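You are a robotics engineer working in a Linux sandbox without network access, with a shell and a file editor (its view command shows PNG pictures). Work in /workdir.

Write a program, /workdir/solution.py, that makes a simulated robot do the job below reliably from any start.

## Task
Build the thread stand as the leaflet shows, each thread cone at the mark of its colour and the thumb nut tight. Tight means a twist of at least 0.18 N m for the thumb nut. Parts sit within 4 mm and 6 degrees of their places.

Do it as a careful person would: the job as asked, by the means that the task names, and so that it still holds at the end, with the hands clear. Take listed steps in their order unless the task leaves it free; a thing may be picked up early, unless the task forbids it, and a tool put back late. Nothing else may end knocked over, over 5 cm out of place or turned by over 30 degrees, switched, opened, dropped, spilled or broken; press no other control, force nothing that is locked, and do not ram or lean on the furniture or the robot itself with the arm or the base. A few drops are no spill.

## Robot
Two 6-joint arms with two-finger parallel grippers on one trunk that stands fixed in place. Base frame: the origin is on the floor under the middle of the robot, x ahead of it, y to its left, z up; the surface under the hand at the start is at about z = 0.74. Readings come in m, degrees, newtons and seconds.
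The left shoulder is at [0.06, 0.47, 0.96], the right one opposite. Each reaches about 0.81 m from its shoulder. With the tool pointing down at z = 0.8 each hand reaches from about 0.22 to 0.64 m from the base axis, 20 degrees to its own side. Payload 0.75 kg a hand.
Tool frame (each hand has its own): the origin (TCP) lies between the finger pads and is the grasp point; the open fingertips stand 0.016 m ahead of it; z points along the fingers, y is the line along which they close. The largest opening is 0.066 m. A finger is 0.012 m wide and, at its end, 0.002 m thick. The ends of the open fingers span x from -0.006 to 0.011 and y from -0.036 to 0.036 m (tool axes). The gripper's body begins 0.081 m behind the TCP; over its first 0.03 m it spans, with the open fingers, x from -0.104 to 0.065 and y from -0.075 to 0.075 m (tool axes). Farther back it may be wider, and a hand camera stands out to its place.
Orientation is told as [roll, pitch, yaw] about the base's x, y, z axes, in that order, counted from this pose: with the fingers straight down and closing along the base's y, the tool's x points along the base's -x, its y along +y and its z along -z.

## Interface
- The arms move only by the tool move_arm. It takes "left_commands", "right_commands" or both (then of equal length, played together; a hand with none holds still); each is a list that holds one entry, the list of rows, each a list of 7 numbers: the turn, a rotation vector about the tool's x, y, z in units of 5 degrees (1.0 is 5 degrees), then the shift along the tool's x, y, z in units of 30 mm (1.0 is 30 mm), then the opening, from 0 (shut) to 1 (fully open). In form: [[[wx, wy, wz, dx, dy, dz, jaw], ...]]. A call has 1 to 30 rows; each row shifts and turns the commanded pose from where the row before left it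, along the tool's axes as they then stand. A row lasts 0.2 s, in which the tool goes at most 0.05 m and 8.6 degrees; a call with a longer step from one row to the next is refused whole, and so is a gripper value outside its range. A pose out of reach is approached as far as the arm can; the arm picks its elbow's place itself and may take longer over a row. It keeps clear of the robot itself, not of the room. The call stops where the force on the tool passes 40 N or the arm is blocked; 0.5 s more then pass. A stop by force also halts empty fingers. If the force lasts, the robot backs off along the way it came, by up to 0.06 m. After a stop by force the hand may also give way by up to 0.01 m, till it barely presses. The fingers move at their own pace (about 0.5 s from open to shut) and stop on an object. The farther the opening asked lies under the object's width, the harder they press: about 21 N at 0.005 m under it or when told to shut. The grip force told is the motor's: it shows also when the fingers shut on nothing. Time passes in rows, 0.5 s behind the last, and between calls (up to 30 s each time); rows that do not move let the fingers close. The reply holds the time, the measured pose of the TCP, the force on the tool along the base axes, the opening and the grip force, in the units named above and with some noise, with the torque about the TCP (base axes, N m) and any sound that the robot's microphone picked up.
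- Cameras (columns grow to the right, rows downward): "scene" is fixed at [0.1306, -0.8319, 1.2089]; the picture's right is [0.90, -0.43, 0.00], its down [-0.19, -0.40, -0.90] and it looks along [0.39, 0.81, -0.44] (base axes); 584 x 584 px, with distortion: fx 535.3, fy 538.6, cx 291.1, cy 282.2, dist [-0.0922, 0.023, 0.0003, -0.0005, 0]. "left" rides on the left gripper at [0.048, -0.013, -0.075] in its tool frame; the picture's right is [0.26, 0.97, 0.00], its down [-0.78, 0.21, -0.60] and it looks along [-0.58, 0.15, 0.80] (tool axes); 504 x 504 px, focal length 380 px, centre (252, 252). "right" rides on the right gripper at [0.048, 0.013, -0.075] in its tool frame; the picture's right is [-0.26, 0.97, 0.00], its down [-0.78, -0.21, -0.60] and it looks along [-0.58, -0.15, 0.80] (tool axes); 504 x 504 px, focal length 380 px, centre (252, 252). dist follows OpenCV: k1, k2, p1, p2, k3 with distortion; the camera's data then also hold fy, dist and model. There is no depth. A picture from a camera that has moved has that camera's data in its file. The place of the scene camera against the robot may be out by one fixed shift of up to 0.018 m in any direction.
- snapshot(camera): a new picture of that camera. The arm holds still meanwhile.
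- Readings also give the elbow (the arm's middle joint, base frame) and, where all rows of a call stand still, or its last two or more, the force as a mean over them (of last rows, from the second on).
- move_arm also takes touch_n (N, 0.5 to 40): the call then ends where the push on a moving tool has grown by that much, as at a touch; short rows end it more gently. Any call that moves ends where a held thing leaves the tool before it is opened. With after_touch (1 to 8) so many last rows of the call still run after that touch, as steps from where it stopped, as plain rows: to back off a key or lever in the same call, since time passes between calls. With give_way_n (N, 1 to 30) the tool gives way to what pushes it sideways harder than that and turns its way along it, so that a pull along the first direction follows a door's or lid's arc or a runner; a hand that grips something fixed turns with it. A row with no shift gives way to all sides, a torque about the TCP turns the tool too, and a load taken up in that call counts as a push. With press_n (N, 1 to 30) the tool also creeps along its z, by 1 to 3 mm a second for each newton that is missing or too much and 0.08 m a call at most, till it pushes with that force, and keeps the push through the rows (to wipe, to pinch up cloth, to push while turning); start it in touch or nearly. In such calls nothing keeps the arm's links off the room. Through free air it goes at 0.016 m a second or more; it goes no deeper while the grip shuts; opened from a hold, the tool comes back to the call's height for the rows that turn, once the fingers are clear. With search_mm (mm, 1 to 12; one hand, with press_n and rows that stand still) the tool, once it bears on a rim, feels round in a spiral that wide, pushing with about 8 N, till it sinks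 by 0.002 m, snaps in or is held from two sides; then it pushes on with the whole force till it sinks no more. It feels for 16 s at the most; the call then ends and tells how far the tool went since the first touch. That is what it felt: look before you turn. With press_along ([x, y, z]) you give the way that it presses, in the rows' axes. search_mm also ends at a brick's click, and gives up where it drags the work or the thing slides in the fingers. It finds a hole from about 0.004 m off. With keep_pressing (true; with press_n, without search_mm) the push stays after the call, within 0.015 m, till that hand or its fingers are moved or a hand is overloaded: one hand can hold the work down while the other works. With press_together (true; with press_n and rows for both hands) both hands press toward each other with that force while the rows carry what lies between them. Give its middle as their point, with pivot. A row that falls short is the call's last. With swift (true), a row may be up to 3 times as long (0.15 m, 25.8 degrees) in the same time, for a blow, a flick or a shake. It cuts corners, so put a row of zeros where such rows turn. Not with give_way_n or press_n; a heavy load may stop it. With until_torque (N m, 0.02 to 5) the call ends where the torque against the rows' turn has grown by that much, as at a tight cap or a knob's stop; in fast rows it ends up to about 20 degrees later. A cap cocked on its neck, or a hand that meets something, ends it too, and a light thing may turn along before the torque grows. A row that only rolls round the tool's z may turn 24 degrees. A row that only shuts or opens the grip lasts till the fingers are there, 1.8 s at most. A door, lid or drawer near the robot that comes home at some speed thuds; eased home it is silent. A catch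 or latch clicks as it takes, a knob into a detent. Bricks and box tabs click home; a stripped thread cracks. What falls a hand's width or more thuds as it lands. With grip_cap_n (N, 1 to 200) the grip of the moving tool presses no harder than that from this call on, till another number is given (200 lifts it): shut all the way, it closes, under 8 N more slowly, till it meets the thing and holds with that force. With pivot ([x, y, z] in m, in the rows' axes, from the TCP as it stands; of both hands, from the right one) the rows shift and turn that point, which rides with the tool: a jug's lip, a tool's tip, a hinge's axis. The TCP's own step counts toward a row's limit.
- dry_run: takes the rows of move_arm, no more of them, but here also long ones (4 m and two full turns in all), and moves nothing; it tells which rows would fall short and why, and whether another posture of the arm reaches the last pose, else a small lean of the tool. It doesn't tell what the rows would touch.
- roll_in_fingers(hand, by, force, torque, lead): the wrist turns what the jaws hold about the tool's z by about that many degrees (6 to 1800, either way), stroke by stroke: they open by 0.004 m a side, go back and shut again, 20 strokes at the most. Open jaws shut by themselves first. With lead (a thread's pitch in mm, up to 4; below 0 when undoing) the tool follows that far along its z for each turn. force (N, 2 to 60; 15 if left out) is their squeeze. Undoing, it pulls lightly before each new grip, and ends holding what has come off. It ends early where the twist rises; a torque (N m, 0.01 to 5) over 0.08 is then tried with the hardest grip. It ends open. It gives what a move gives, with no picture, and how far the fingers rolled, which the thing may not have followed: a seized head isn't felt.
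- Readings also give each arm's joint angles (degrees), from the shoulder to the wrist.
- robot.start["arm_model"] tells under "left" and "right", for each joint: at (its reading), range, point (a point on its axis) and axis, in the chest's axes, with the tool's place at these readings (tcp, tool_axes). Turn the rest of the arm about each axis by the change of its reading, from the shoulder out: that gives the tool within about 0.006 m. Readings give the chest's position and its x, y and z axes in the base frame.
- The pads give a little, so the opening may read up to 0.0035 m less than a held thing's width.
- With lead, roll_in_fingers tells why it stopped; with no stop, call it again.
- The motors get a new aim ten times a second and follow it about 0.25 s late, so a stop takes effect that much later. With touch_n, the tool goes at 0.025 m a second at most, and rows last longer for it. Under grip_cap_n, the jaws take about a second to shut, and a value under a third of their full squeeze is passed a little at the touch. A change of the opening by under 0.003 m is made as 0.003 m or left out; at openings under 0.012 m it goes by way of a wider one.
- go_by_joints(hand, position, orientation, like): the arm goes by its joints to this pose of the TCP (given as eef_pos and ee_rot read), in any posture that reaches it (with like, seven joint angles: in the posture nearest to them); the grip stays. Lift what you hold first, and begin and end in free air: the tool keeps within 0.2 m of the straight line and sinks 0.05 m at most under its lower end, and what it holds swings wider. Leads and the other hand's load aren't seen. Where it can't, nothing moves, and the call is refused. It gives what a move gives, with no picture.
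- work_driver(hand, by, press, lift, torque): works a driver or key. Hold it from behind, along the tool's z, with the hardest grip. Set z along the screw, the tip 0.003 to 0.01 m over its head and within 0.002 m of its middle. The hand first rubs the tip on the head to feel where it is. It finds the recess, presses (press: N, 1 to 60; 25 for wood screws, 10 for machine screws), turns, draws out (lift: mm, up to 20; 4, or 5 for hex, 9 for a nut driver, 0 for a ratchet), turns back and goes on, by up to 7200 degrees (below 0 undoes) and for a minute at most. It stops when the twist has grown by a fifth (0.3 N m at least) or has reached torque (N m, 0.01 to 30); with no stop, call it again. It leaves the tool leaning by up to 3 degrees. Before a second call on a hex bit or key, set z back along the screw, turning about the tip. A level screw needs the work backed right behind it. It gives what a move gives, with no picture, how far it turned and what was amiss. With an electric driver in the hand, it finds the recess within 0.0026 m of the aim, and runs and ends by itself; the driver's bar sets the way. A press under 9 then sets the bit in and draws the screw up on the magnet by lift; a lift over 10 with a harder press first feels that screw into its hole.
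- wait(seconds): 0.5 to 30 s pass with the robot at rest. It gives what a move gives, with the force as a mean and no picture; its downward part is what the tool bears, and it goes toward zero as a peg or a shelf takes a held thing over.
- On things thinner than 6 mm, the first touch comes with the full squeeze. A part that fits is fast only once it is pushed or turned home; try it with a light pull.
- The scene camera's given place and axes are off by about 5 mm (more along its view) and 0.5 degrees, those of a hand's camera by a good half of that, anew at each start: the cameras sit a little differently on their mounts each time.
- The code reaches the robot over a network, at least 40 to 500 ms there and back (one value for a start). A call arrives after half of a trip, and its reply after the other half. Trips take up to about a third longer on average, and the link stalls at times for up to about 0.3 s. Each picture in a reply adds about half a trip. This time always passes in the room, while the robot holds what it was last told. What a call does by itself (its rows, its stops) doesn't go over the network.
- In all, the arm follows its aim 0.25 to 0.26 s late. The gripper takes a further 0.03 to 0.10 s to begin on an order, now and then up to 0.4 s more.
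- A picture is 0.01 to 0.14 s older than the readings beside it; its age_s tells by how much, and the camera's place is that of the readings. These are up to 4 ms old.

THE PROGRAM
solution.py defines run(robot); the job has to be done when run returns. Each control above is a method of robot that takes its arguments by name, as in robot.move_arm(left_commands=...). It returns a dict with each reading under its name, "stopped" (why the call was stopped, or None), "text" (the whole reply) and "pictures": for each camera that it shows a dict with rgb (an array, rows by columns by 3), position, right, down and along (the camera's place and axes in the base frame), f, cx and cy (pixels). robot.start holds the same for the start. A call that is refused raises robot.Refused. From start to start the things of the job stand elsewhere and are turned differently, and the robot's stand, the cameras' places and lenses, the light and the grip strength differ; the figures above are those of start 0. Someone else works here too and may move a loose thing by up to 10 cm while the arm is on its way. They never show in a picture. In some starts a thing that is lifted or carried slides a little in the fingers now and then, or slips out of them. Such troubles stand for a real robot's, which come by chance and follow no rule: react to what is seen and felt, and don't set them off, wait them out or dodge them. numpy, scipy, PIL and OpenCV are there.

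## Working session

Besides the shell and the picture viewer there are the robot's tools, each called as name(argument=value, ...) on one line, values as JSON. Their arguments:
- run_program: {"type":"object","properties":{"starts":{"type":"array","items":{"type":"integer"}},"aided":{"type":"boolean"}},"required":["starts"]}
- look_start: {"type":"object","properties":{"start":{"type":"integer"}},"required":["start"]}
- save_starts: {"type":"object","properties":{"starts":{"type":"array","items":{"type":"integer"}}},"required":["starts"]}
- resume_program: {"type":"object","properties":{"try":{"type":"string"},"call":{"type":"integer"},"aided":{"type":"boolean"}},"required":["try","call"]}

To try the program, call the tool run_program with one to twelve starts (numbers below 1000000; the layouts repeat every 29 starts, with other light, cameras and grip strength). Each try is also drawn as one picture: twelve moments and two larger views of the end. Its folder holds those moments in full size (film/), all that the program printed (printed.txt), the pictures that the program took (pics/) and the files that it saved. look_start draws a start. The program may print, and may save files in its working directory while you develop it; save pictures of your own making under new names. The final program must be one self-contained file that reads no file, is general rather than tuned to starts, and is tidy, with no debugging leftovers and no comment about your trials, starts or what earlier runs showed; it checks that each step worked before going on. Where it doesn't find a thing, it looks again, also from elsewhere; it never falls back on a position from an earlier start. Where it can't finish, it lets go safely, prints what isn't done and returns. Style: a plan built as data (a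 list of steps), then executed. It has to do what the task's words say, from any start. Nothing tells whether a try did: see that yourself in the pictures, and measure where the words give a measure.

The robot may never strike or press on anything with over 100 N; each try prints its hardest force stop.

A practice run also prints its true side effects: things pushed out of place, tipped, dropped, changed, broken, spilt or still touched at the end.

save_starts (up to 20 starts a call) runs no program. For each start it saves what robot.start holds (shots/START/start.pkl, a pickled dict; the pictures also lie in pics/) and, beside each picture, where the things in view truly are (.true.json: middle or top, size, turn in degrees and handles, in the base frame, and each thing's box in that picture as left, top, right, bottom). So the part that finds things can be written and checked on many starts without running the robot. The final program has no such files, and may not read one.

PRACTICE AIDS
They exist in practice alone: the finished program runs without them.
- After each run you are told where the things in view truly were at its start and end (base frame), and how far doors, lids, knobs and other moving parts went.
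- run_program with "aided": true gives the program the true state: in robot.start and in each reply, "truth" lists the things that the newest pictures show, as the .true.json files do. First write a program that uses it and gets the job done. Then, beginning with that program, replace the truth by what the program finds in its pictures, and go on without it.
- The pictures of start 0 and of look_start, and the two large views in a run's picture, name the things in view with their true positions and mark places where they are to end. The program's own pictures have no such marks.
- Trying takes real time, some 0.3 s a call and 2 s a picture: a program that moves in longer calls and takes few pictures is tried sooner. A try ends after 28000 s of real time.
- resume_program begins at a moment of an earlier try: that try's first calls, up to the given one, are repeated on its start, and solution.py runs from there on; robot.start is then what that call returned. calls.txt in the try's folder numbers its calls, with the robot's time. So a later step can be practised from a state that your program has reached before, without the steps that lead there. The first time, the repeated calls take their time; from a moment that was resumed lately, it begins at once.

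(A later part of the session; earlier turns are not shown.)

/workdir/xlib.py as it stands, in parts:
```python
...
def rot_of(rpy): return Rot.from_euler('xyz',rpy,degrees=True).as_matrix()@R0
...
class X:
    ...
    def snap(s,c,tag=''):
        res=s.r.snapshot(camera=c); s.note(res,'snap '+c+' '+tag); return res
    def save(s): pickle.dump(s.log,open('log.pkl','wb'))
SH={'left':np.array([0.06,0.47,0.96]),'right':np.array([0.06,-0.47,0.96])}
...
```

View /workdir/v/a.png

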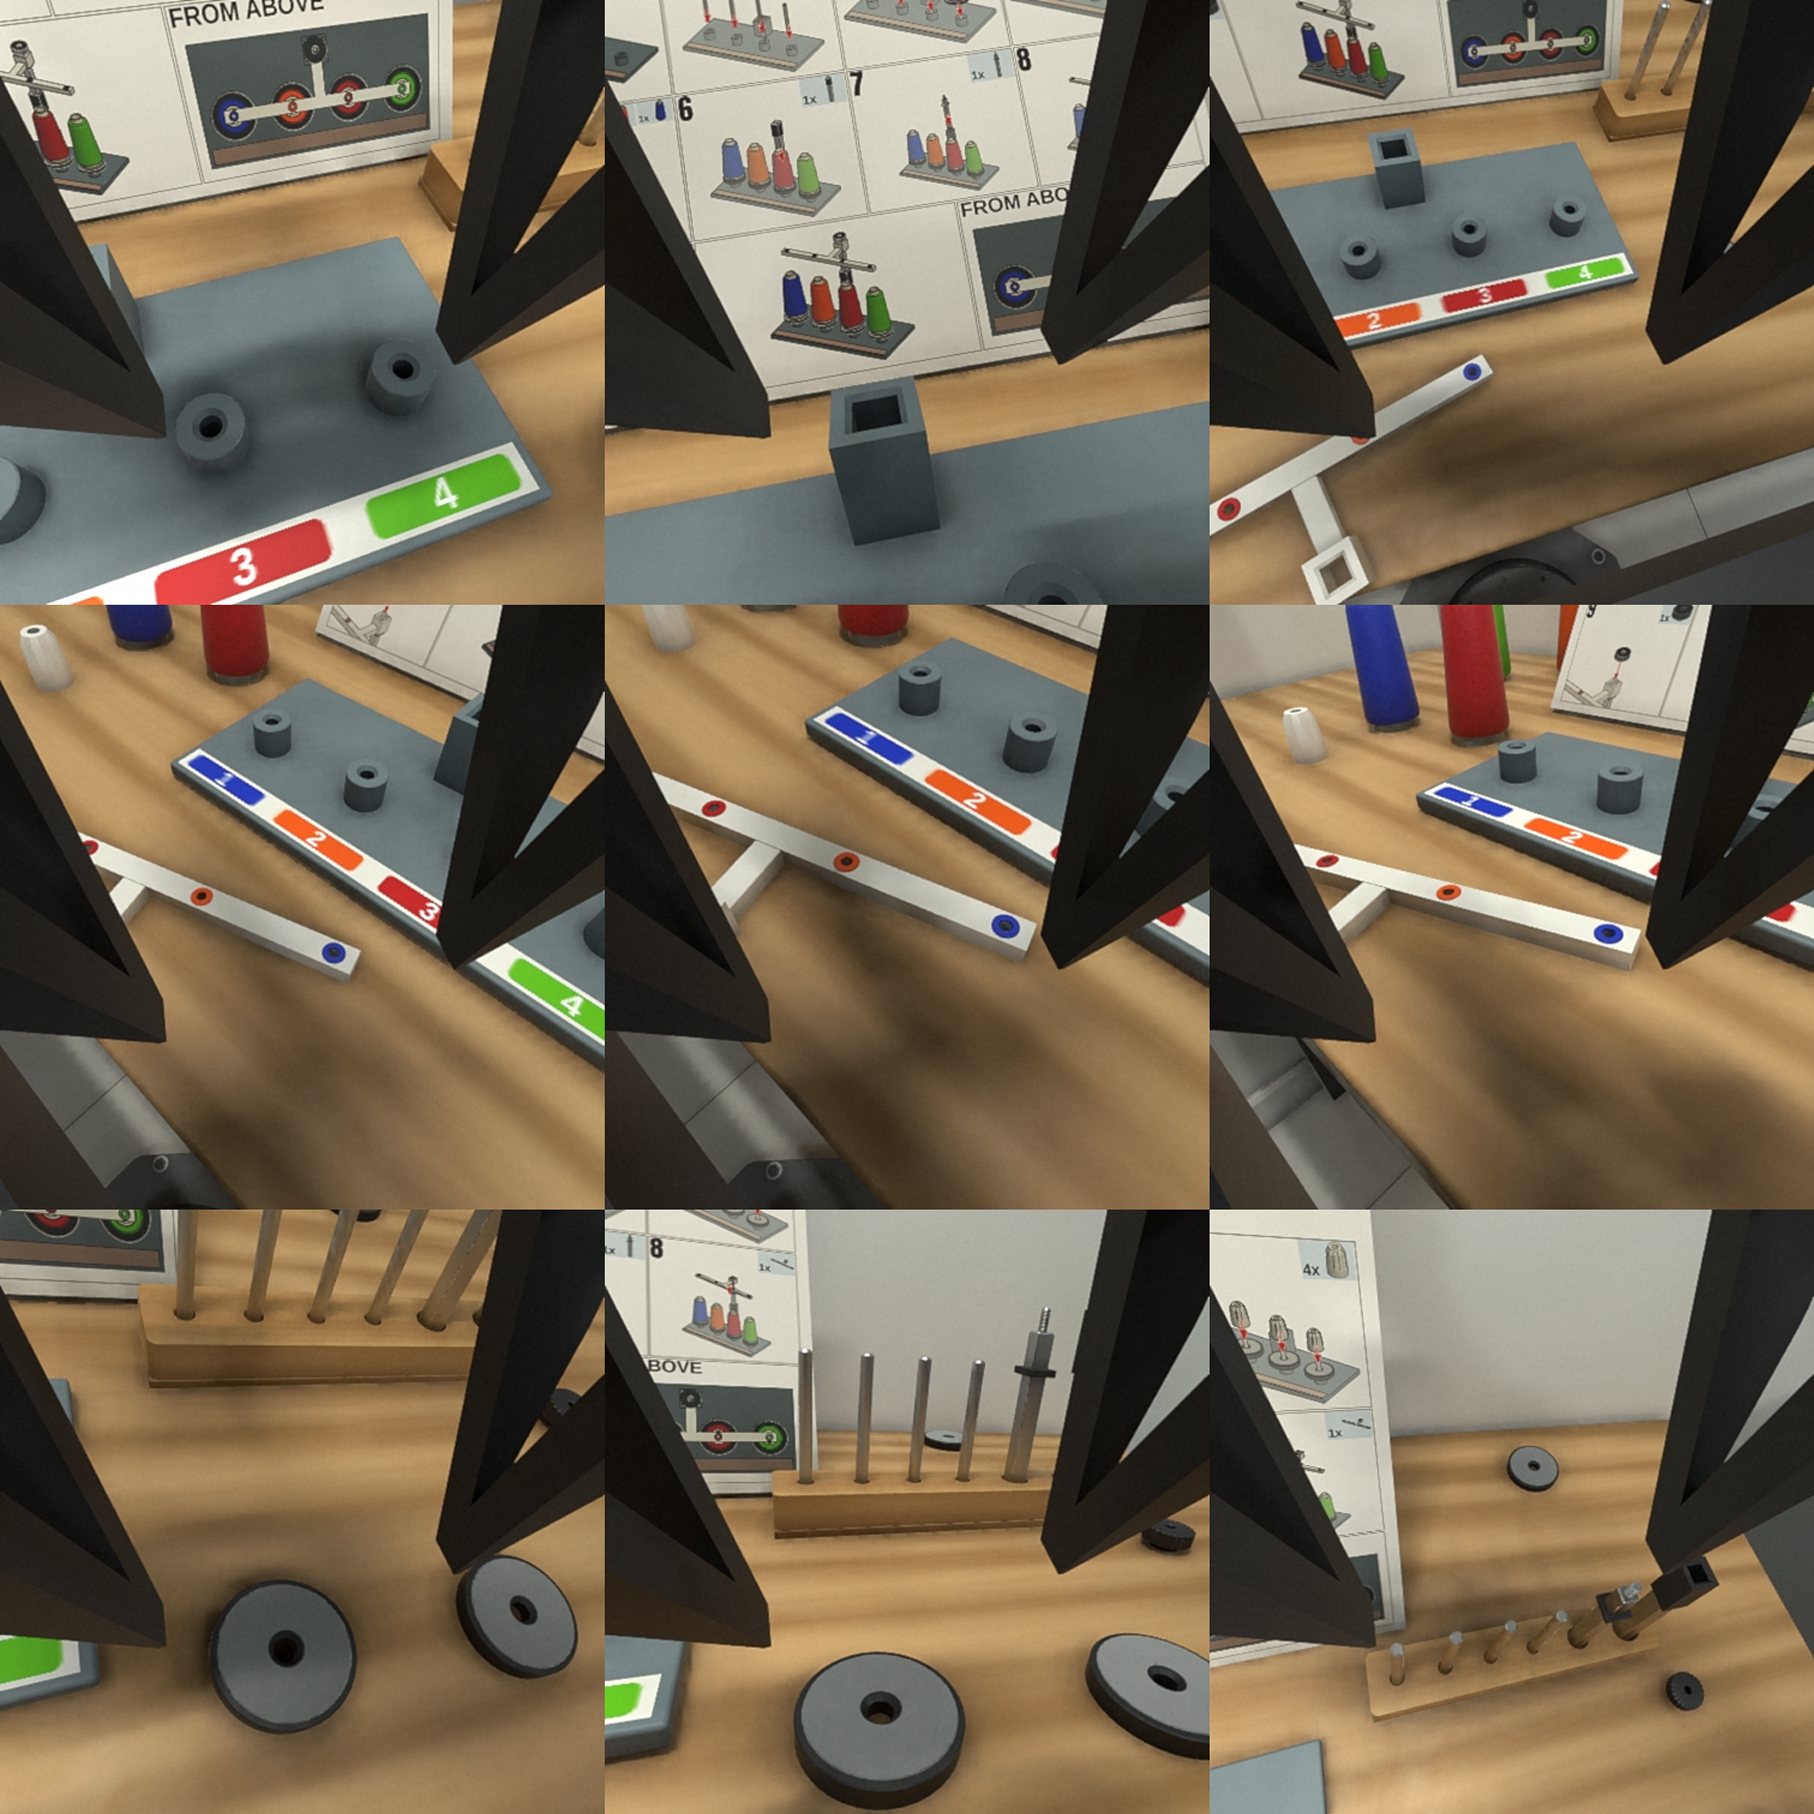

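View /workdir/v/b.png

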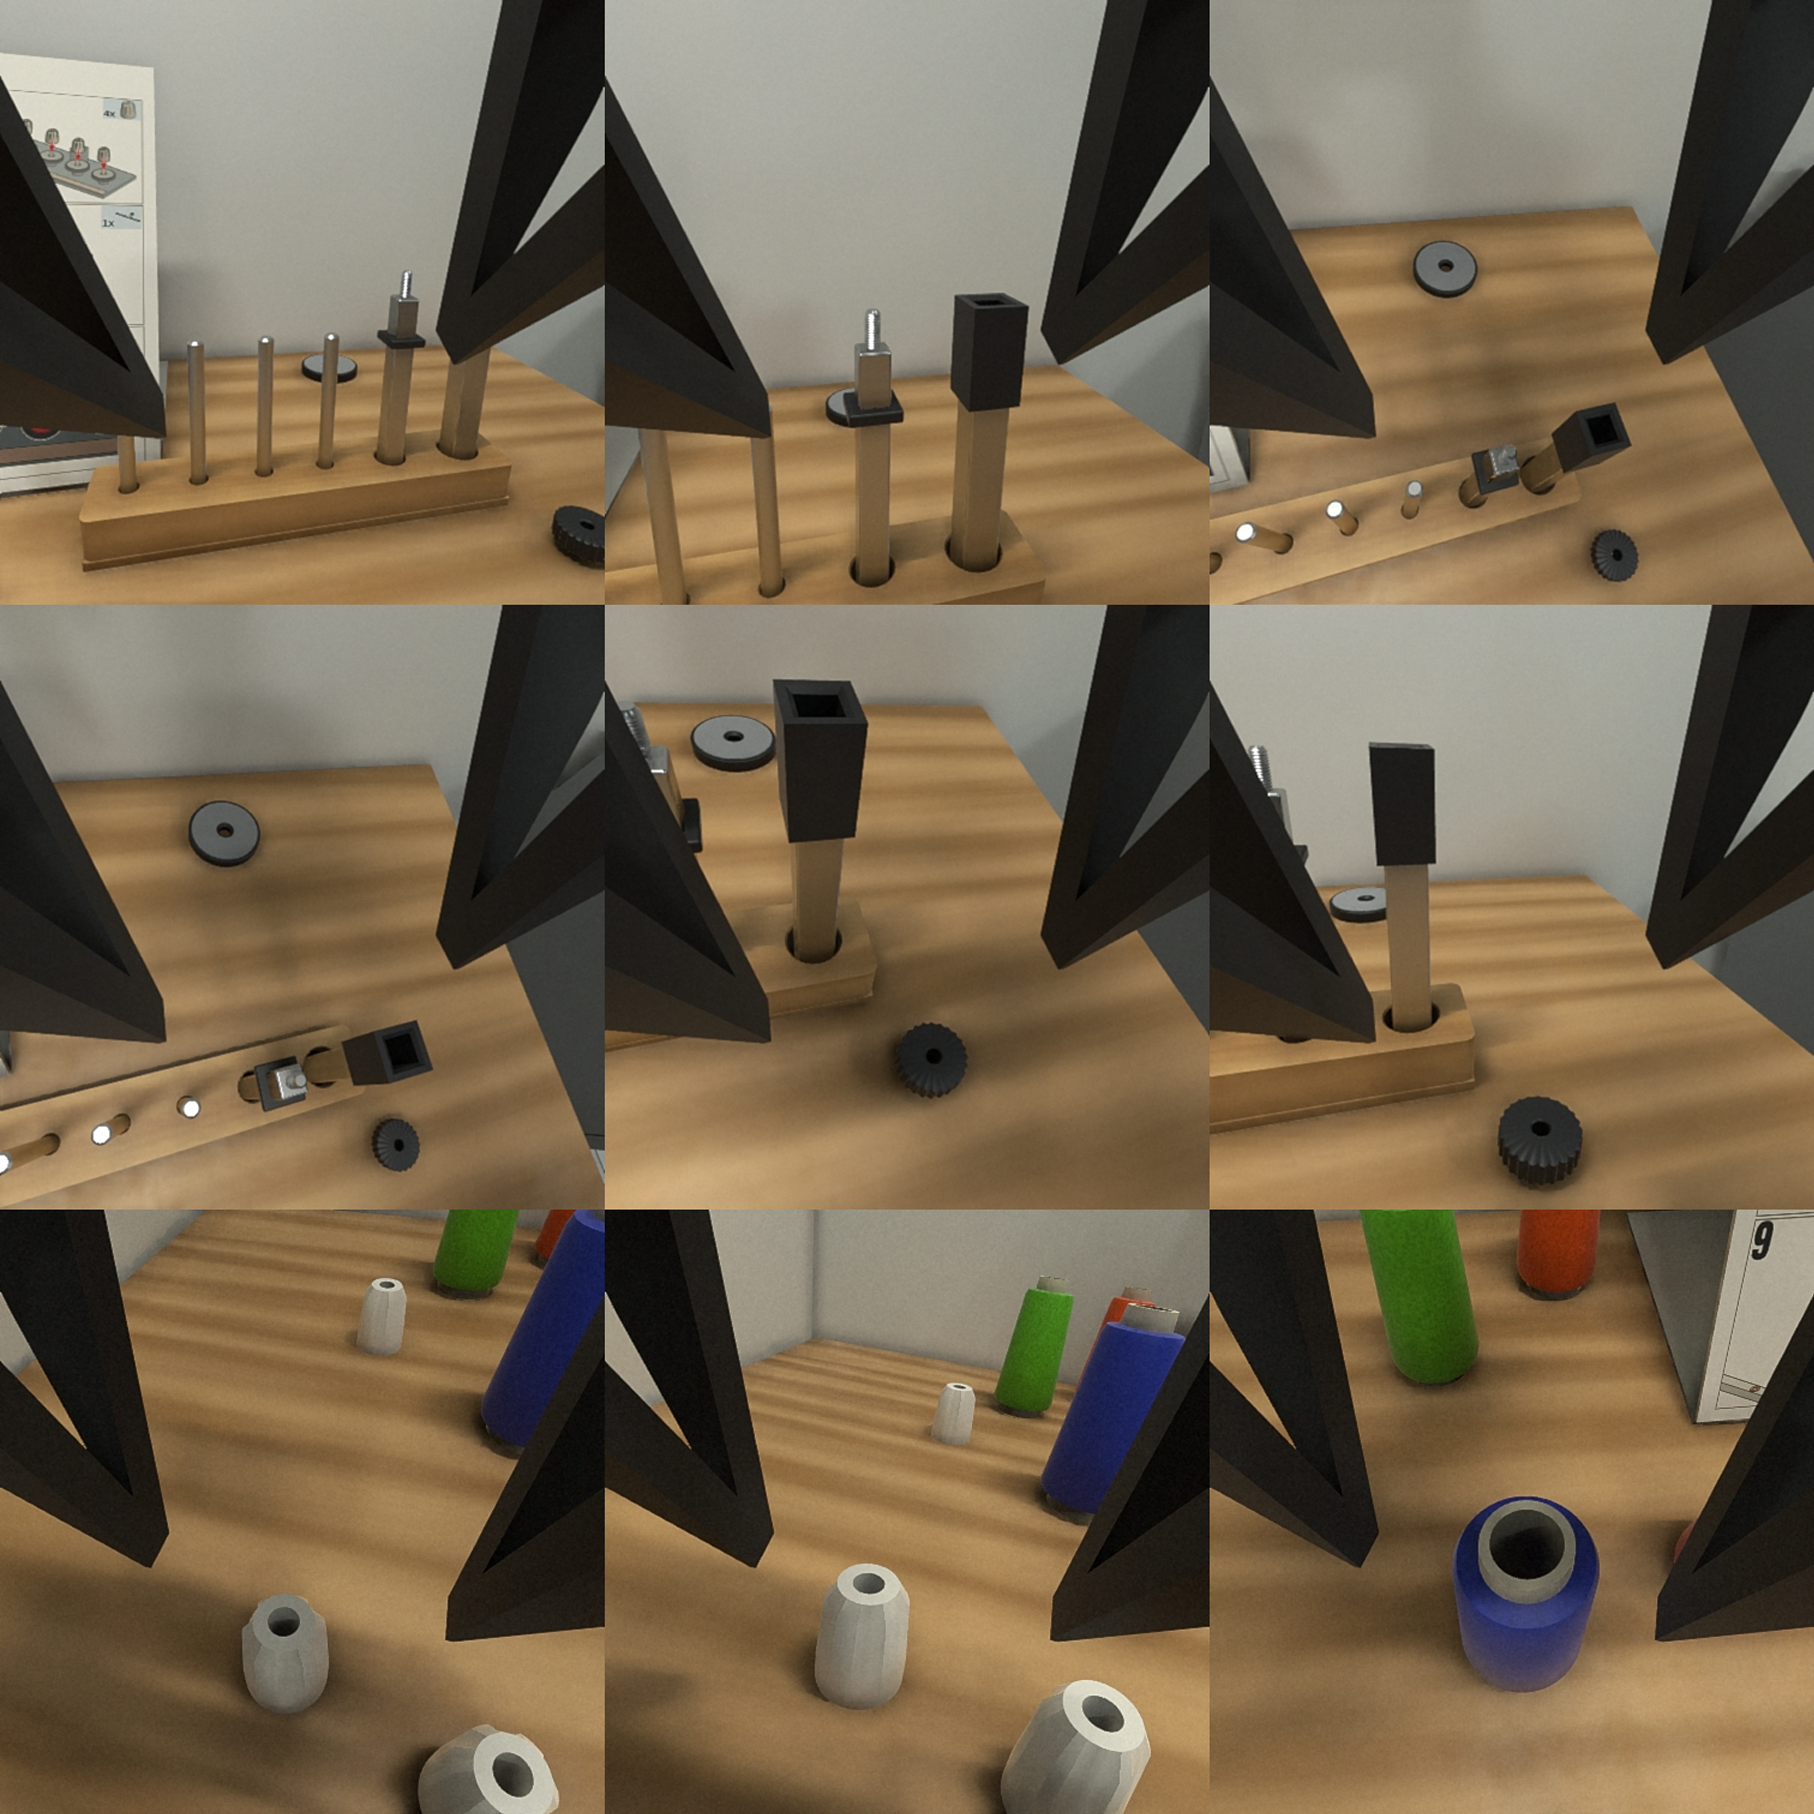

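View /workdir/v/c.png

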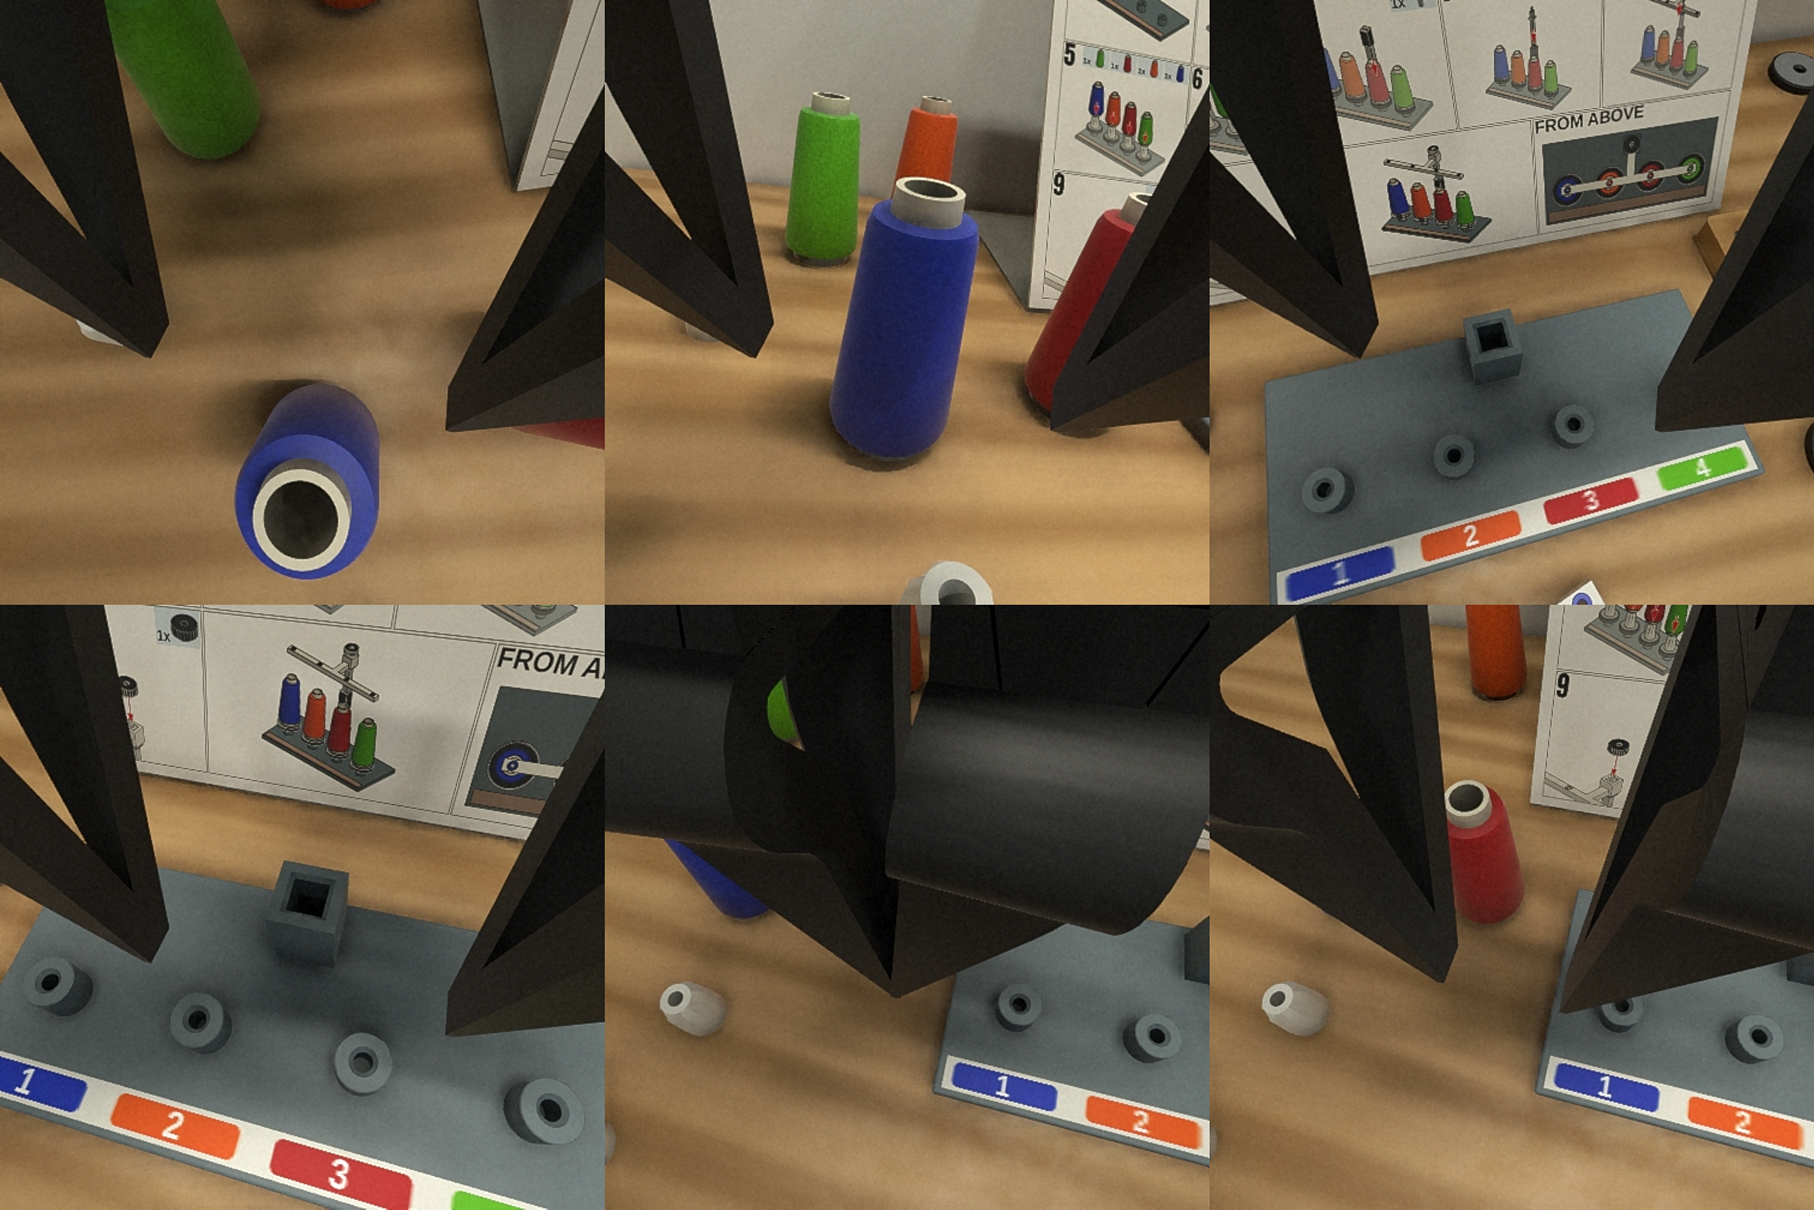

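```bash
cd /workdir; cat > ba0.py <<'E'
from xlib import *
import json
from scipy.optimize import least_squares
D='runs/005_start0/pics/'
# base frame: x depth (away from robot), y along the row (left = +), z up from the table
def pts(g):
    t,hb,sp,hx,sx,sw=g
    P={'bl':(.068,.15,t),'br':(.068,-.15,t),'fl':(-.068,.15,t),'fr':(-.068,-.15,t)}
    for i in range(4): P['h%d'%(i+1)]=(hx,(1.5-i)*sp,hb)
    for n,(a,b) in {'sbl':(1,1),'sbr':(1,-1),'sfl':(-1,1),'sfr':(-1,-1)}.items():
        P[n]=(sx+a*sw,b*sw,.056); P[n+'0']=(sx+a*sw,b*sw,t)
    return P
obs={'005_right':((0,0),dict(br=(399,236),fr=(551,494),h3=(211,423),h4=(402,367))),
'010_right':((1210,0),dict(br=(1574,142),fr=(1637,277),h2=(1358,249),h3=(1469,228),h4=(1570,208),sbl=(1369,135),sbr=(1413,129),sfr=(1419,159),sfl=(1372,166),sfl0=(1383,209),sfr0=(1424,202))),
'012_right':((0,605),dict(bl=(307,679),fl=(171,767),h1=(272,719),h2=(366,772))),
'059_left':((0,605),dict(h1=(49,980),h2=(197,1018),h3=(362,1062),h4=(549,1109),sbl=(284,862),sbr=(349,872),sfr=(341,931),sfl=(266,919))),
'056_left':((1210,0),dict(bl=(1266,383),br=(1679,290),fr=(1762,470),h1=(1326,490),h2=(1454,455),h3=(1573,423)))}
cams={k:json.load(open(D+k+'.json')) for k in obs}
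Rb=Rot.from_euler('z',1,degrees=True).as_matrix(); pb=np.array([.404,.038,.74])
def res(x):
    P=pts(x[:6]); r=[]
    for i,(k,(o,ob)) in enumerate(obs.items()):
        c=cams[k]; d=x[6+6*i:12+6*i]
        R=Rot.from_rotvec(d[3:]).as_matrix()@np.array([c['right'],c['down'],c['along']]).T; p=c['position']+d[:3]
        for n,uv in ob.items():
            q=R.T@(Rb@P[n]+pb-p); u=q[:2]/q[2]*379.6+252
            r+=list(u-(504-(np.array(uv)-o+.5)/1.2))
        r+=list(d[:3]/0.02)+list(d[3:]/0.1)
    return np.array(r)
s=least_squares(res,np.r_[.01,.03,.072,-.01,.04,.014,np.zeros(30)])
print(s.x[:6]*1000,np.sqrt(np.mean(s.fun**2)))
for i,k in enumerate(obs): print(k,s.x[6+6*i:9+6*i]*1000,np.degrees(s.x[9+6*i:12+6*i]))
E
python3 ba0.py
```

```text
[ 12.2352  33.5225  74.2946 -12.5081  47.735   15.2369] 2.2250530824309793
005_right [-0.4211 -5.9704  8.5543] [ 0.5469  1.4446 -1.5678]
010_right [-0.0771 -1.585   4.7041] [-1.5549  0.9603 -1.5063]
012_right [-0.6093 -5.4099  6.1085] [-0.4789  1.9207 -2.7198]
059_left [  1.7026 -59.2786 -81.8848] [ 4.847  -3.3546 29.8942]
056_left [  51.2434 -316.5028  158.4234] [ 12.2628  27.2986 -11.0425]
```

```bash
cd /workdir; sed -i "s/'059_left'/'062_left'/; s/'056_left'/'059_left'/" ba0.py; python3 ba0.py
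```

```text
[ 12.4399  33.5954  74.4605 -11.9163  48.5024  15.3062] 0.8118990927073756
005_right [ 0.5024 -6.5564  9.533 ] [ 0.7743  1.6621 -1.6682]
010_right [ 0.1965 -1.794   5.515 ] [-1.4665  0.9926 -1.5443]
012_right [-0.0827 -5.7925  7.1851] [-0.5518  2.0153 -2.6252]
062_left [-12.6983  -6.8221  -1.0053] [-0.8696 -3.822   0.788 ]
059_left [-5.0216 -8.4151  0.9995] [-0.1487 -1.8564  0.8668]
```

```bash
cd /workdir; cat >> xlib.py <<'E'
def Rz(a): c,s=np.cos(a),np.sin(a); return np.array([[c,-s,0],[s,c,0],[0,0,1]])
def Ry(a): c,s=np.cos(a),np.sin(a); return np.array([[c,0,s],[0,1,0],[-s,0,c]])
def FK(h,q,jac=False):
    p=SH[h].copy(); R=np.eye(3); ax=[]; at=[]
    for i,(a,l) in enumerate(zip(q,([0,0,0],[.0596,0,.3],[0,0,.3],[0,0,0],[0,0,.1997],[0,0,0]))):
        z=i in (0,3,5); ax.append(R[:,2 if z else 1]); at.append(p)
        R=R@(Rz(a) if z else Ry(a)); p=p+R@l
    if jac: return p,R,np.array([np.r_[np.cross(a,p-o),a] for a,o in zip(ax,at)]).T
    return p,R
def IK(h,p,R):
    w=p-.1997*R[:,2]-SH[h]; q1=np.arctan2(w[1],w[0]); d=np.linalg.norm(w); L=np.hypot(.0596,.3); b=np.arctan2(.0596,.3)
    e=np.arccos(np.clip((d*d-L*L-.09)/(2*L*.3),-1,1)); q3=e+b
    q2=np.arctan2(np.hypot(w[0],w[1]),w[2])-np.arctan2(.3*np.sin(e),L+.3*np.cos(e))-b
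    M=(Rz(q1)@Ry(q2+q3)).T@R
    q5=np.arccos(np.clip(M[2,2],-1,1)); q4=np.arctan2(M[1,2],M[0,2]); q6=np.arctan2(M[2,1],-M[2,0])
    return np.array([q1,q2,q3,q4,q5,q6])
E
cat > e3.py <<'E'
def run(robot):
    x=X(robot); data=[]
    def go(h,p,rpy,**k):
        r=x.go(h,p,rpy,**k); data.append((h,x.cmd[h],r)); return r
    go('left',[0.3,0.5,1.0],[0,0,0])
    p0=np.array([0.36,-0.08,0.92]); o=[0,-20,40]
    go('right',p0,o)
    for ax in range(3):
        for d in (2,4,6,8,10,12,10,8,6,4,2,0,-2,-4,-6,-8,-10,-8,-6,-4,-2,0):
            go('right',p0+np.eye(3)[ax]*d/1000,o)
    rng=np.random.default_rng(0)
    for i in range(25):
        go('right',p0+rng.uniform(-.04,.04,3),o+rng.uniform(-8,8,3))
    r=robot.wait(seconds=5); print(r['text'])
    go('right',[0.42,0.02,0.88],[0,-30,0])
    go('right',[0.452,0.039,0.83],[0,-30,0]); x.snap('right')
    go('right',[0.452,0.039,0.785],[0,-30,0]); x.snap('right')
    go('right',[0.452,0.039,0.785],[0,-30,0],jaw=0); x.snap('right')
    for d in range(1,9):
        go('right',[0.452-d*.007,0.039,0.785],[0,-30,0])
    x.snap('right')
    go('right',[0.452-d*.007,0.039,0.785],[0,-30,0],jaw=1)
    go('right',[0.36,0.0,0.9],[0,-30,0],jaw=1); x.snap('scene')
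    pickle.dump(data,open('data.pkl','wb'))
    x.save()
E
cat xlib.py e3.py > solution.py
```

```text
(no output)
```

run_program(starts=[0])

```text
start 0: the program ran to its end; ended at 99 s after 113 calls; force stops 0; side effects: none; picture: runs/006_start0/film.png
truly, at the start (base frame, m): thread stand base middle [0.404, 0.038, 0.768], turned -89.0 degrees; spool pin middle [0.5, -0.165, 0.796], turned -90.0 degrees; spool plate middle [0.313, -0.411, 0.744], turned 128.0 degrees; cone holder middle [0.342, 0.342, 0.759], turned -32.0 degrees; blue thread cone middle [0.432, 0.348, 0.795], turned -121.0 degrees; spool pin middle [0.5, -0.2, 0.796], turned -90.0 degrees; spool plate middle [0.336, -0.177, 0.744], turned -97.0 degrees; cone holder middle [0.276, 0.436, 0.759], turned -101.0 degrees; orange thread cone middle [0.668, 0.305, 0.795], turned 2.0 degrees; spool pin middle [0.5, -0.235, 0.796], turned -90.0 degrees; spool plate middle [0.328, -0.287, 0.744], turned 110.0 degrees; cone holder middle [0.501, 0.436, 0.759], turned 113.0 degrees; red thread cone middle [0.452, 0.25, 0.795], turned -112.0 degrees; spool pin middle [0.5, -0.27, 0.796], turned -90.0 degrees; spool plate middle [0.687, -0.333, 0.744], turned -16.0 degrees; cone holder middle [0.252, 0.374, 0.759], turned 54.0 degrees
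truly, at the end (base frame, m): thread stand base middle [0.39, 0.026, 0.768], turned -93.0 degrees; spool pin middle [0.5, -0.165, 0.796], turned -90.0 degrees; spool plate middle [0.313, -0.411, 0.744], turned 128.0 degrees; cone holder middle [0.342, 0.342, 0.759], turned -32.0 degrees; blue thread cone middle [0.432, 0.348, 0.795], turned -121.0 degrees; spool pin middle [0.5, -0.2, 0.796], turned -90.0 degrees; spool plate middle [0.336, -0.177, 0.744], turned -97.0 degrees; cone holder middle [0.276, 0.436, 0.759], turned -101.0 degrees; orange thread cone middle [0.668, 0.305, 0.795], turned 2.0 degrees; spool pin middle [0.5, -0.235, 0.796], turned -90.0 degrees; spool plate middle [0.328, -0.287, 0.744], turned 110.0 degrees; cone holder middle [0.501, 0.436, 0.759], turned 113.0 degrees; red thread cone middle [0.452, 0.25, 0.795], turned -112.0 degrees; spool pin middle [0.5, -0.27, 0.796], turned -90.0 degrees; spool plate middle [0.687, -0.333, 0.744], turned -16.0 degrees; cone holder middle [0.252, 0.374, 0.759], turned 54.0 degrees
ce: [3.2, 4.8, -1.1]
right_mean force: [4.28, 5.88, -0.79]
right_torque: [-0.11, 0.02, -0.02]
right_width: 0.066
right_grasp_force: 0.1
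right_joint angles: [54.4, 23.9, 0.0, 94.5, 2.9, 39.9, 6.5]
right_elbow: [0.1629, -0.3269, 1.2099]
chest position: [-0.0, -0.0001, 0.9602]
chest axes: [[1.0, 0.0, 0.0], [0.0, 1.0, 0.0], [0.0, 0.0, 1.0]]
go right [0.42 0.02 0.88] [  0. -30.   0.] -> [0.4204, 0.0186, 0.8814] [0.2, -29.7, 0.2] F [-6.5, -12.6, 0.0] w 0.066 stop None pics [] t 87.3 real 1.2
go right [0.452 0.039 0.83 ] [  0. -30.   0.] -> [0.448, 0.04, 0.8317] [0.0, -30.0, 0.2] F [-9.2, -15.2, 1.3] w 0.066 stop None pics [] t 88.3 real 0.5
go right [0.452 0.039 0.785] [  0. -30.   0.] -> [0.4486, 0.0429, 0.7886] [0.2, -29.8, 0.4] F [-4.6, -8.8, 3.6] w 0.066 stop None pics [] t 89.3 real 0.6
go right [0.452 0.039 0.785] [  0. -30.   0.] -> [0.4476, 0.047, 0.7887] [0.5, -30.2, 0.6] F [-8.2, -14.5, 0.9] w 0.0305 stop None pics [] t 90.4 real 0.6
go right [0.445 0.039 0.785] [  0. -30.   0.] -> [0.4474, 0.0471, 0.7886] [0.7, -30.9, 0.9] F [11.8, 18.9, -1.1] w 0.0305 stop None pics [] t 91.3 real 0.7
go right [0.438 0.039 0.785] [  0. -30.   0.] -> [0.4467, 0.0465, 0.7885] [1.3, -31.4, 0.5] F [18.6, 25.8, 0.2] w 0.0305 stop None pics [] t 92.0 real 0.6
go right [0.431 0.039 0.785] [  0. -30.   0.] -> [0.4435, 0.0436, 0.7886] [1.4, -31.5, 0.0] F [19.8, 25.0, -0.6] w 0.0305 stop None pics [] t 92.8 real 0.7
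go right [0.424 0.039 0.785] [  0. -30.   0.] -> [0.4403, 0.041, 0.789] [1.3, -31.6, -0.2] F [17.2, 22.2, -0.3] w 0.0305 stop None pics [] t 93.6 real 0.6
go right [0.417 0.039 0.785] [  0. -30.   0.] -> [0.4369, 0.0383, 0.7891] [1.1, -31.6, -0.5] F [20.1, 24.3, -0.1] w 0.03 stop None pics [] t 94.3 real 1.0
go right [0.41  0.039 0.785] [  0. -30.   0.] -> [0.4343, 0.0365, 0.7891] [1.1, -31.7, -0.9] F [20.1, 23.2, 0.2] w 0.03 stop None pics [] t 95.1 real 0.7
go right [0.403 0.039 0.785] [  0. -30.   0.] -> [0.4306, 0.0343, 0.7893] [1.0, -31.9, -1.1] F [20.9, 22.5, -1.0] w 0.0302 stop None pics [] t 95.9 real 0.8
go right [0.396 0.039 0.785] [  0. -30.   0.] -> [0.427, 0.0328, 0.7896] [0.9, -31.9, -1.4] F [19.4, 19.4, 0.1] w 0.03 stop None pics [] t 96.6 real 1.0
go right [0.396 0.039 0.785] [  0. -30.   0.] -> [0.3945, 0.0425, 0.7815] [-0.4, -30.2, 0.6] F [5.2, 12.7, -2.5] w 0.066 stop None pics [] t 97.7 real 0.8
go right [0.36 0.   0.9 ] [  0. -30.   0.] -> [0.364, 0.0005, 0.8923] [-0.6, -30.2, -0.1] F [5.3, 11.3, -2.4] w 0.066 stop None pics [] t 99.0 real 0.7
```

```bash
cd /workdir; cat > an3.py <<'E'
from xlib import *
data=pickle.load(open('runs/006_start0/data.pkl','rb'))
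np.set_printoptions(precision=2,suppress=True,linewidth=200,floatmode='fixed',sign=' ')
prev=None;E=[];T=[]
for i,(h,(p,R),r) in enumerate(data[1:93]):
    qc=IK(h,p,R); pm=np.array(r[h+'_eef_pos']); qm=IK(h,pm,rot_of(r[h+'_ee_rot']))
    J=FK(h,qm,True)[2]; tau=J.T@np.r_[r[h+'_force'],r[h+'_torque']]
    if prev is not None and (i<24 or 44<i<80): print(i,(p*1000-[360,-80,920]).round(),'dq',np.degrees(qm-prev),'e',np.degrees(qc-qm),'tau',tau)
    prev=qm;E.append(np.degrees(qc-qm));T.append(tau)
E=np.array(E);T=np.array(T)
for j in range(6):
    a=np.polyfit(E[:,j],T[:,j],1); print(j,a,np.std(T[:,j]-np.polyval(a,E[:,j])))
E
python3 an3.py
```

```text
1 [ 2.00  0.00  0.00] dq [-0.23 -0.02  0.10  0.00 -0.08 -0.31] e [-0.25 -0.48  0.11 -0.14 -0.43  0.02] tau [ 0.38  1.10  0.04  0.11 -0.32  0.03]
2 [ 4.00  0.00  0.00] dq [-0.11 -0.04  0.02  0.05  0.01 -0.14] e [-0.36 -0.24 -0.22 -0.08 -0.35 -0.13] tau [ 0.41  1.15  0.99  0.16  0.23  0.02]
3 [ 6.00  0.00  0.00] dq [-0.27 -0.02 -0.15  0.22  0.02 -0.41] e [-0.30 -0.01 -0.39 -0.20 -0.28  0.00] tau [ 0.22  1.32  2.11  0.18  0.96  0.05]
4 [ 8.00  0.00  0.00] dq [-0.19 -0.01 -0.13  0.01 -0.07 -0.20] e [-0.33  0.20 -0.58 -0.10 -0.11 -0.08] tau [ 0.40  1.41  2.58  0.22  1.18  0.03]
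5 [ 10.00   0.00   0.00] dq [-0.19  0.02 -0.59  0.15  0.23 -0.32] e [-0.36  0.38 -0.32 -0.14 -0.24 -0.05] tau [ 0.30  0.11  2.26  0.15  1.39  0.03]
6 [ 12.00   0.00   0.00] dq [-0.23  0.11 -0.23  0.07  0.00 -0.28] e [-0.34  0.48 -0.41 -0.11 -0.15 -0.05] tau [-0.10  0.71  3.00  0.08  1.70  0.04]
7 [ 10.00   0.00   0.00] dq [-0.00  0.02 -0.04  0.00  0.01 -0.01] e [-0.12  0.24 -0.05 -0.22 -0.26  0.24] tau [-0.41  0.11  1.06 -0.10  0.66  0.01]
8 [ 8.00  0.00  0.00] dq [-0.03 -0.01  0.01  0.10 -0.03  0.00] e [ 0.12  0.05  0.26 -0.42 -0.32  0.52] tau [-0.34 -0.67 -1.29 -0.11 -0.54 -0.04]
9 [ 6.00  0.00  0.00] dq [ 0.04 -0.00  0.25 -0.22 -0.10  0.39] e [ 0.30 -0.16  0.33 -0.31 -0.32  0.41] tau [-0.38 -0.71 -2.11 -0.20 -1.07 -0.04]
10 [ 4.00  0.00  0.00] dq [ 0.30 -0.00  0.01 -0.13  0.03  0.36] e [ 0.22 -0.36  0.65 -0.29 -0.44  0.33] tau [-0.28 -0.27 -2.35 -0.17 -1.43 -0.04]
11 [ 2.00  0.00  0.00] dq [ 0.11 -0.01  0.40 -0.09 -0.06  0.20] e [ 0.33 -0.55  0.56 -0.30 -0.46  0.42] tau [-0.35  0.18 -1.95 -0.20 -1.24 -0.08]
12 [ 0.00  0.00  0.00] dq [ 0.20  0.02  0.40  0.04 -0.12  0.10] e [ 0.35 -0.77  0.47 -0.45 -0.43  0.60] tau [-0.50  0.08 -2.98 -0.27 -1.89 -0.05]
13 [-2.00  0.00  0.00] dq [ 0.16 -0.19  0.38 -0.22 -0.14  0.31] e [ 0.40 -0.78  0.40 -0.34 -0.37  0.58] tau [-0.17  0.45 -2.68 -0.16 -1.80 -0.04]
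14 [-4.00  0.00  0.00] dq [ 0.26 -0.14  0.32 -0.13 -0.15  0.35] e [ 0.36 -0.84  0.39 -0.32 -0.30  0.52] tau [-0.43  0.63 -2.02 -0.21 -1.45 -0.04]
15 [-6.00  0.00  0.00] dq [ 0.22 -0.25  0.37 -0.15 -0.19  0.32] e [ 0.36 -0.79  0.32 -0.28 -0.19  0.49] tau [-0.49  0.62 -2.50 -0.26 -1.74 -0.04]
16 [-8.00  0.00  0.00] dq [ 0.21 -0.14  0.18 -0.09 -0.01  0.27] e [ 0.38 -0.84  0.44 -0.30 -0.26  0.52] tau [-0.19  0.24 -2.92 -0.18 -1.91 -0.04]
17 [-10.00   0.00   0.00] dq [ 0.36 -0.24  0.36 -0.21 -0.06  0.58] e [ 0.24 -0.79  0.39 -0.20 -0.27  0.23] tau [-0.04  0.56 -2.61 -0.11 -1.80 -0.02]
18 [-8.00  0.00  0.00] dq [ 0.01 -0.03  0.03  0.04 -0.01 -0.11] e [ 0.01 -0.56  0.06 -0.13 -0.19  0.05] tau [-0.14  1.21 -0.87 -0.04 -0.93  0.05]
19 [-6.00  0.00  0.00] dq [-0.02 -0.01 -0.00  0.05  0.00 -0.14] e [-0.20 -0.35 -0.24 -0.07 -0.11 -0.10] tau [-0.02  1.18  0.69  0.05  0.03  0.04]
20 [-4.00  0.00  0.00] dq [-0.11 -0.03 -0.09  0.15  0.09 -0.41] e [-0.31 -0.12 -0.45 -0.11 -0.12  0.02] tau [ 0.07  1.48  2.11  0.07  0.82 -0.01]
21 [-2.00  0.00  0.00] dq [-0.13  0.01 -0.18  0.03  0.06 -0.16] e [-0.40  0.06 -0.58 -0.03 -0.10 -0.11] tau [ 0.63  1.50  2.30  0.28  0.92  0.03]
22 [ 0.00  0.00  0.00] dq [-0.23 -0.02 -0.42  0.15  0.09 -0.35] e [-0.39  0.28 -0.47 -0.07 -0.11 -0.05] tau [ 0.44  1.02  2.71  0.24  1.36  0.04]
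23 [ 0.00  2.00  0.00] dq [-0.01 -0.00 -0.32  0.04  0.11  0.03] e [-0.22  0.57 -0.58 -0.16 -0.05  0.09] tau [-0.14  0.45  2.72  0.05  1.55  0.02]
45 [ 0.00  0.00  2.00] dq [-0.00  0.04 -0.09  0.09  0.24 -0.07] e [ 0.25  0.41 -0.62 -0.13  0.04  0.21] tau [-0.70  0.72  2.51 -0.09  1.36 -0.03]
46 [ 0.00  0.00  4.00] dq [ 0.01 -0.06 -0.16 -0.07  0.35  0.04] e [ 0.24  0.33 -0.66 -0.02  0.03  0.12] tau [-0.10  1.03  2.40  0.04  1.18 -0.04]
47 [ 0.00  0.00  6.00] dq [-0.03 -0.01 -0.05  0.10  0.25 -0.10] e [ 0.27  0.20 -0.80 -0.09  0.11  0.17] tau [-0.16  1.11  2.09  0.05  0.95  0.01]
48 [ 0.00  0.00  8.00] dq [ 0.05  0.02 -0.38 -0.11  0.39  0.09] e [ 0.22  0.04 -0.62  0.06  0.05  0.02] tau [-0.17  1.20  1.94  0.01  0.85 -0.00]
49 [  0.00   0.00  10.00] dq [-0.04 -0.00 -0.06  0.10  0.25 -0.11] e [ 0.26 -0.10 -0.75 -0.01  0.13  0.09] tau [-0.39  1.83  2.10 -0.07  0.73 -0.02]
50 [  0.00   0.00  12.00] dq [ 0.06  0.02 -0.41 -0.11  0.53  0.19] e [ 0.20 -0.26 -0.54  0.13 -0.06 -0.15] tau [-0.30  1.64  1.70 -0.07  0.53 -0.01]
51 [  0.00   0.00  10.00] dq [-0.02 -0.03 -0.04  0.06 -0.16 -0.06] e [ 0.22 -0.09 -0.31  0.04 -0.23 -0.04] tau [ 0.08  1.04  1.51  0.08  0.73  0.00]
52 [ 0.00  0.00  8.00] dq [ 0.02  0.04 -0.02 -0.01 -0.33  0.02] e [ 0.20  0.01 -0.09  0.01 -0.24 -0.02] tau [-0.01  0.62  0.47 -0.01  0.19 -0.01]
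53 [ 0.00  0.00  6.00] dq [ 0.00 -0.03  0.04  0.00 -0.43 -0.09] e [ 0.19  0.18  0.07 -0.03 -0.14  0.13] tau [-0.15 -0.06 -0.36 -0.08 -0.17 -0.06]
54 [ 0.00  0.00  4.00] dq [-0.02  0.03 -0.07  0.06 -0.18 -0.06] e [ 0.21  0.30  0.34 -0.12 -0.30  0.23] tau [-0.25 -0.65 -0.49 -0.07 -0.01 -0.01]
55 [ 0.00  0.00  2.00] dq [-0.01  0.00  0.11  0.04 -0.33 -0.02] e [ 0.22  0.44  0.42 -0.19 -0.31  0.31] tau [-0.29 -1.46 -1.53 -0.15 -0.43 -0.02]
56 [ 0.00  0.00  0.00] dq [ 0.03  0.08  0.07 -0.07 -0.24  0.09] e [ 0.18  0.51  0.54 -0.15 -0.40  0.27] tau [-0.76 -1.68 -1.40 -0.26 -0.27 -0.03]
57 [ 0.00  0.00 -2.00] dq [ 0.00  0.06  0.34 -0.04 -0.40  0.06] e [ 0.18  0.59  0.39 -0.15 -0.33  0.26] tau [-0.16 -1.35 -1.06 -0.10 -0.16 -0.05]
58 [ 0.00  0.00 -4.00] dq [ 0.02  0.16  0.15 -0.08 -0.40  0.10] e [ 0.16  0.58  0.42 -0.10 -0.26  0.21] tau [ 0.27 -1.62 -1.35  0.00 -0.28 -0.05]
59 [ 0.00  0.00 -6.00] dq [ 0.02  0.06  0.31 -0.05 -0.36  0.08] e [ 0.14  0.68  0.29 -0.09 -0.23  0.18] tau [-0.34 -1.90 -1.57 -0.14 -0.34 -0.01]
60 [ 0.00  0.00 -8.00] dq [ 0.01  0.12  0.25 -0.05 -0.37  0.08] e [ 0.13  0.71  0.22 -0.08 -0.20  0.16] tau [-0.10 -1.60 -1.65 -0.06 -0.49  0.02]
61 [  0.00   0.00 -10.00] dq [ 0.01  0.19  0.29 -0.01 -0.49 -0.04] e [ 0.12  0.68  0.10 -0.11 -0.04  0.26] tau [-0.88 -0.78 -0.66 -0.29 -0.10 -0.03]
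62 [ 0.00  0.00 -8.00] dq [ 0.01  0.02  0.04 -0.01  0.26  0.02] e [ 0.11  0.51 -0.11 -0.06  0.03  0.18] tau [-0.39 -0.40  0.89 -0.12  0.65 -0.03]
63 [ 0.00  0.00 -6.00] dq [ 0.01  0.05 -0.03 -0.01  0.29  0.02] e [ 0.10  0.30 -0.26 -0.01  0.07  0.10] tau [-0.62  1.25  1.97 -0.12  0.83 -0.03]
64 [ 0.00  0.00 -4.00] dq [ 0.01 -0.04  0.03 -0.01  0.33  0.01] e [ 0.09  0.19 -0.48  0.04  0.07  0.04] tau [-0.65  0.96  1.70 -0.15  0.76 -0.02]
65 [ 0.00  0.00 -2.00] dq [-0.02  0.01 -0.05  0.10  0.22 -0.09] e [ 0.11  0.03 -0.61 -0.03  0.18  0.07] tau [-0.38  1.01  1.88 -0.11  0.86 -0.05]
66 [ 0.00  0.00  0.00] dq [ 0.00  0.06 -0.15 -0.08  0.53  0.05] e [ 0.11 -0.18 -0.65  0.09 -0.02 -0.03] tau [-0.07  1.64  1.61 -0.01  0.45 -0.06]
67 [ 11.00 -18.00 -37.00] dq [-0.15  3.47 -0.44 -5.34  1.65 -2.56] e [-0.14  0.83 -0.32 -0.66 -0.00  0.13] tau [ 0.37  0.21  1.87  0.41  1.18  0.13]
68 [  9.00  18.00   3.00] dq [-1.54  0.45 -8.64 13.58  5.28  2.58] e [-0.24  0.70 -0.63  0.23  0.17  0.50] tau [ 0.12  1.05  3.22 -0.16  1.83 -0.11]
69 [ 29.00 -37.00  18.00] dq [-2.52 -3.01  2.67 -9.66  4.39 -4.29] e [ 0.00 -0.80  0.51 -0.55 -0.02 -0.07] tau [ 0.55  0.27 -2.45  0.21 -1.92  0.12]
70 [-16.00  -6.00 -38.00] dq [  7.55   1.33   8.05  -5.78 -11.70  10.59] e [ 0.17  0.43  0.82 -0.41 -0.58  0.56] tau [-0.00 -1.57 -1.26 -0.12 -0.23 -0.04]
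71 [ 9.00 -9.00 40.00] dq [ -8.78  -3.68  -7.19  20.68   9.34 -22.02] e [-0.33 -0.67 -0.56  0.28  0.12 -0.41] tau [-0.04  1.84  1.09 -0.08  0.02  0.05]
72 [ 15.00  -9.00 -29.00] dq [  1.75   2.97   7.12  -8.13 -14.20  11.56] e [ 0.29  0.83 -0.06 -0.38 -0.09  0.45] tau [-0.45 -1.54 -1.29 -0.16 -0.34 -0.06]
73 [-1.00 31.00 35.00] dq [  7.35   1.15 -14.18  -8.42  16.72  10.84] e [ 0.05  0.84 -1.05 -0.37  0.53  0.35] tau [-0.20  0.34  2.63  0.11  1.78 -0.05]
74 [  8.00 -13.00  -9.00] dq [ -8.20  -4.92  19.09  14.48 -21.48 -21.41] e [-0.23 -0.60  0.25  0.44 -0.30 -0.58] tau [-0.11  0.47 -2.48  0.00 -1.61  0.01]
75 [-33.00  27.00  23.00] dq [ 11.58   5.20 -18.02 -15.83  26.61  29.19] e [ 0.19  0.93 -1.24 -0.26  0.78  0.48] tau [-0.84 -0.02  2.28 -0.09  1.73 -0.05]
76 [-13.00 -28.00  -4.00] dq [ -8.27  -9.75  23.30   4.61 -27.17  -8.96] e [ 0.16 -0.35  0.21  0.25 -0.17 -0.02] tau [ 0.15  0.15 -2.89 -0.04 -1.67  0.02]
77 [ -8.00 -24.00 -33.00] dq [ -0.41   3.36   0.13   2.37  -2.66 -11.03] e [-0.20  0.61 -0.44 -0.36 -0.04  0.08] tau [ 0.57 -0.06  1.59  0.26  1.04  0.07]
78 [-24.00  35.00 -11.00] dq [  8.55   7.56 -17.94  -9.16  18.04   9.56] e [-0.07  1.01 -1.03  0.08  0.38 -0.19] tau [-0.67  0.15  2.41  0.03  1.60 -0.03]
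79 [-5.00 36.00 -0.00] dq [ -4.43   0.58  -3.39   7.92   0.68 -10.53] e [ 0.04  0.69 -0.46  0.47 -0.18 -0.16] tau [ 0.27  0.50  2.90  0.22  1.77  0.03]
0 [-1.10 -0.02] 0.3315073797612543
1 [-0.38  0.37] 0.8156022433082102
2 [-3.84 -0.25] 0.9863875466477424
3 [ 0.03 -0.00] 0.1409030605359624
4 [ 2.66  0.35] 1.110642556182425
5 [-0.11  0.01] 0.03398978935730775
```

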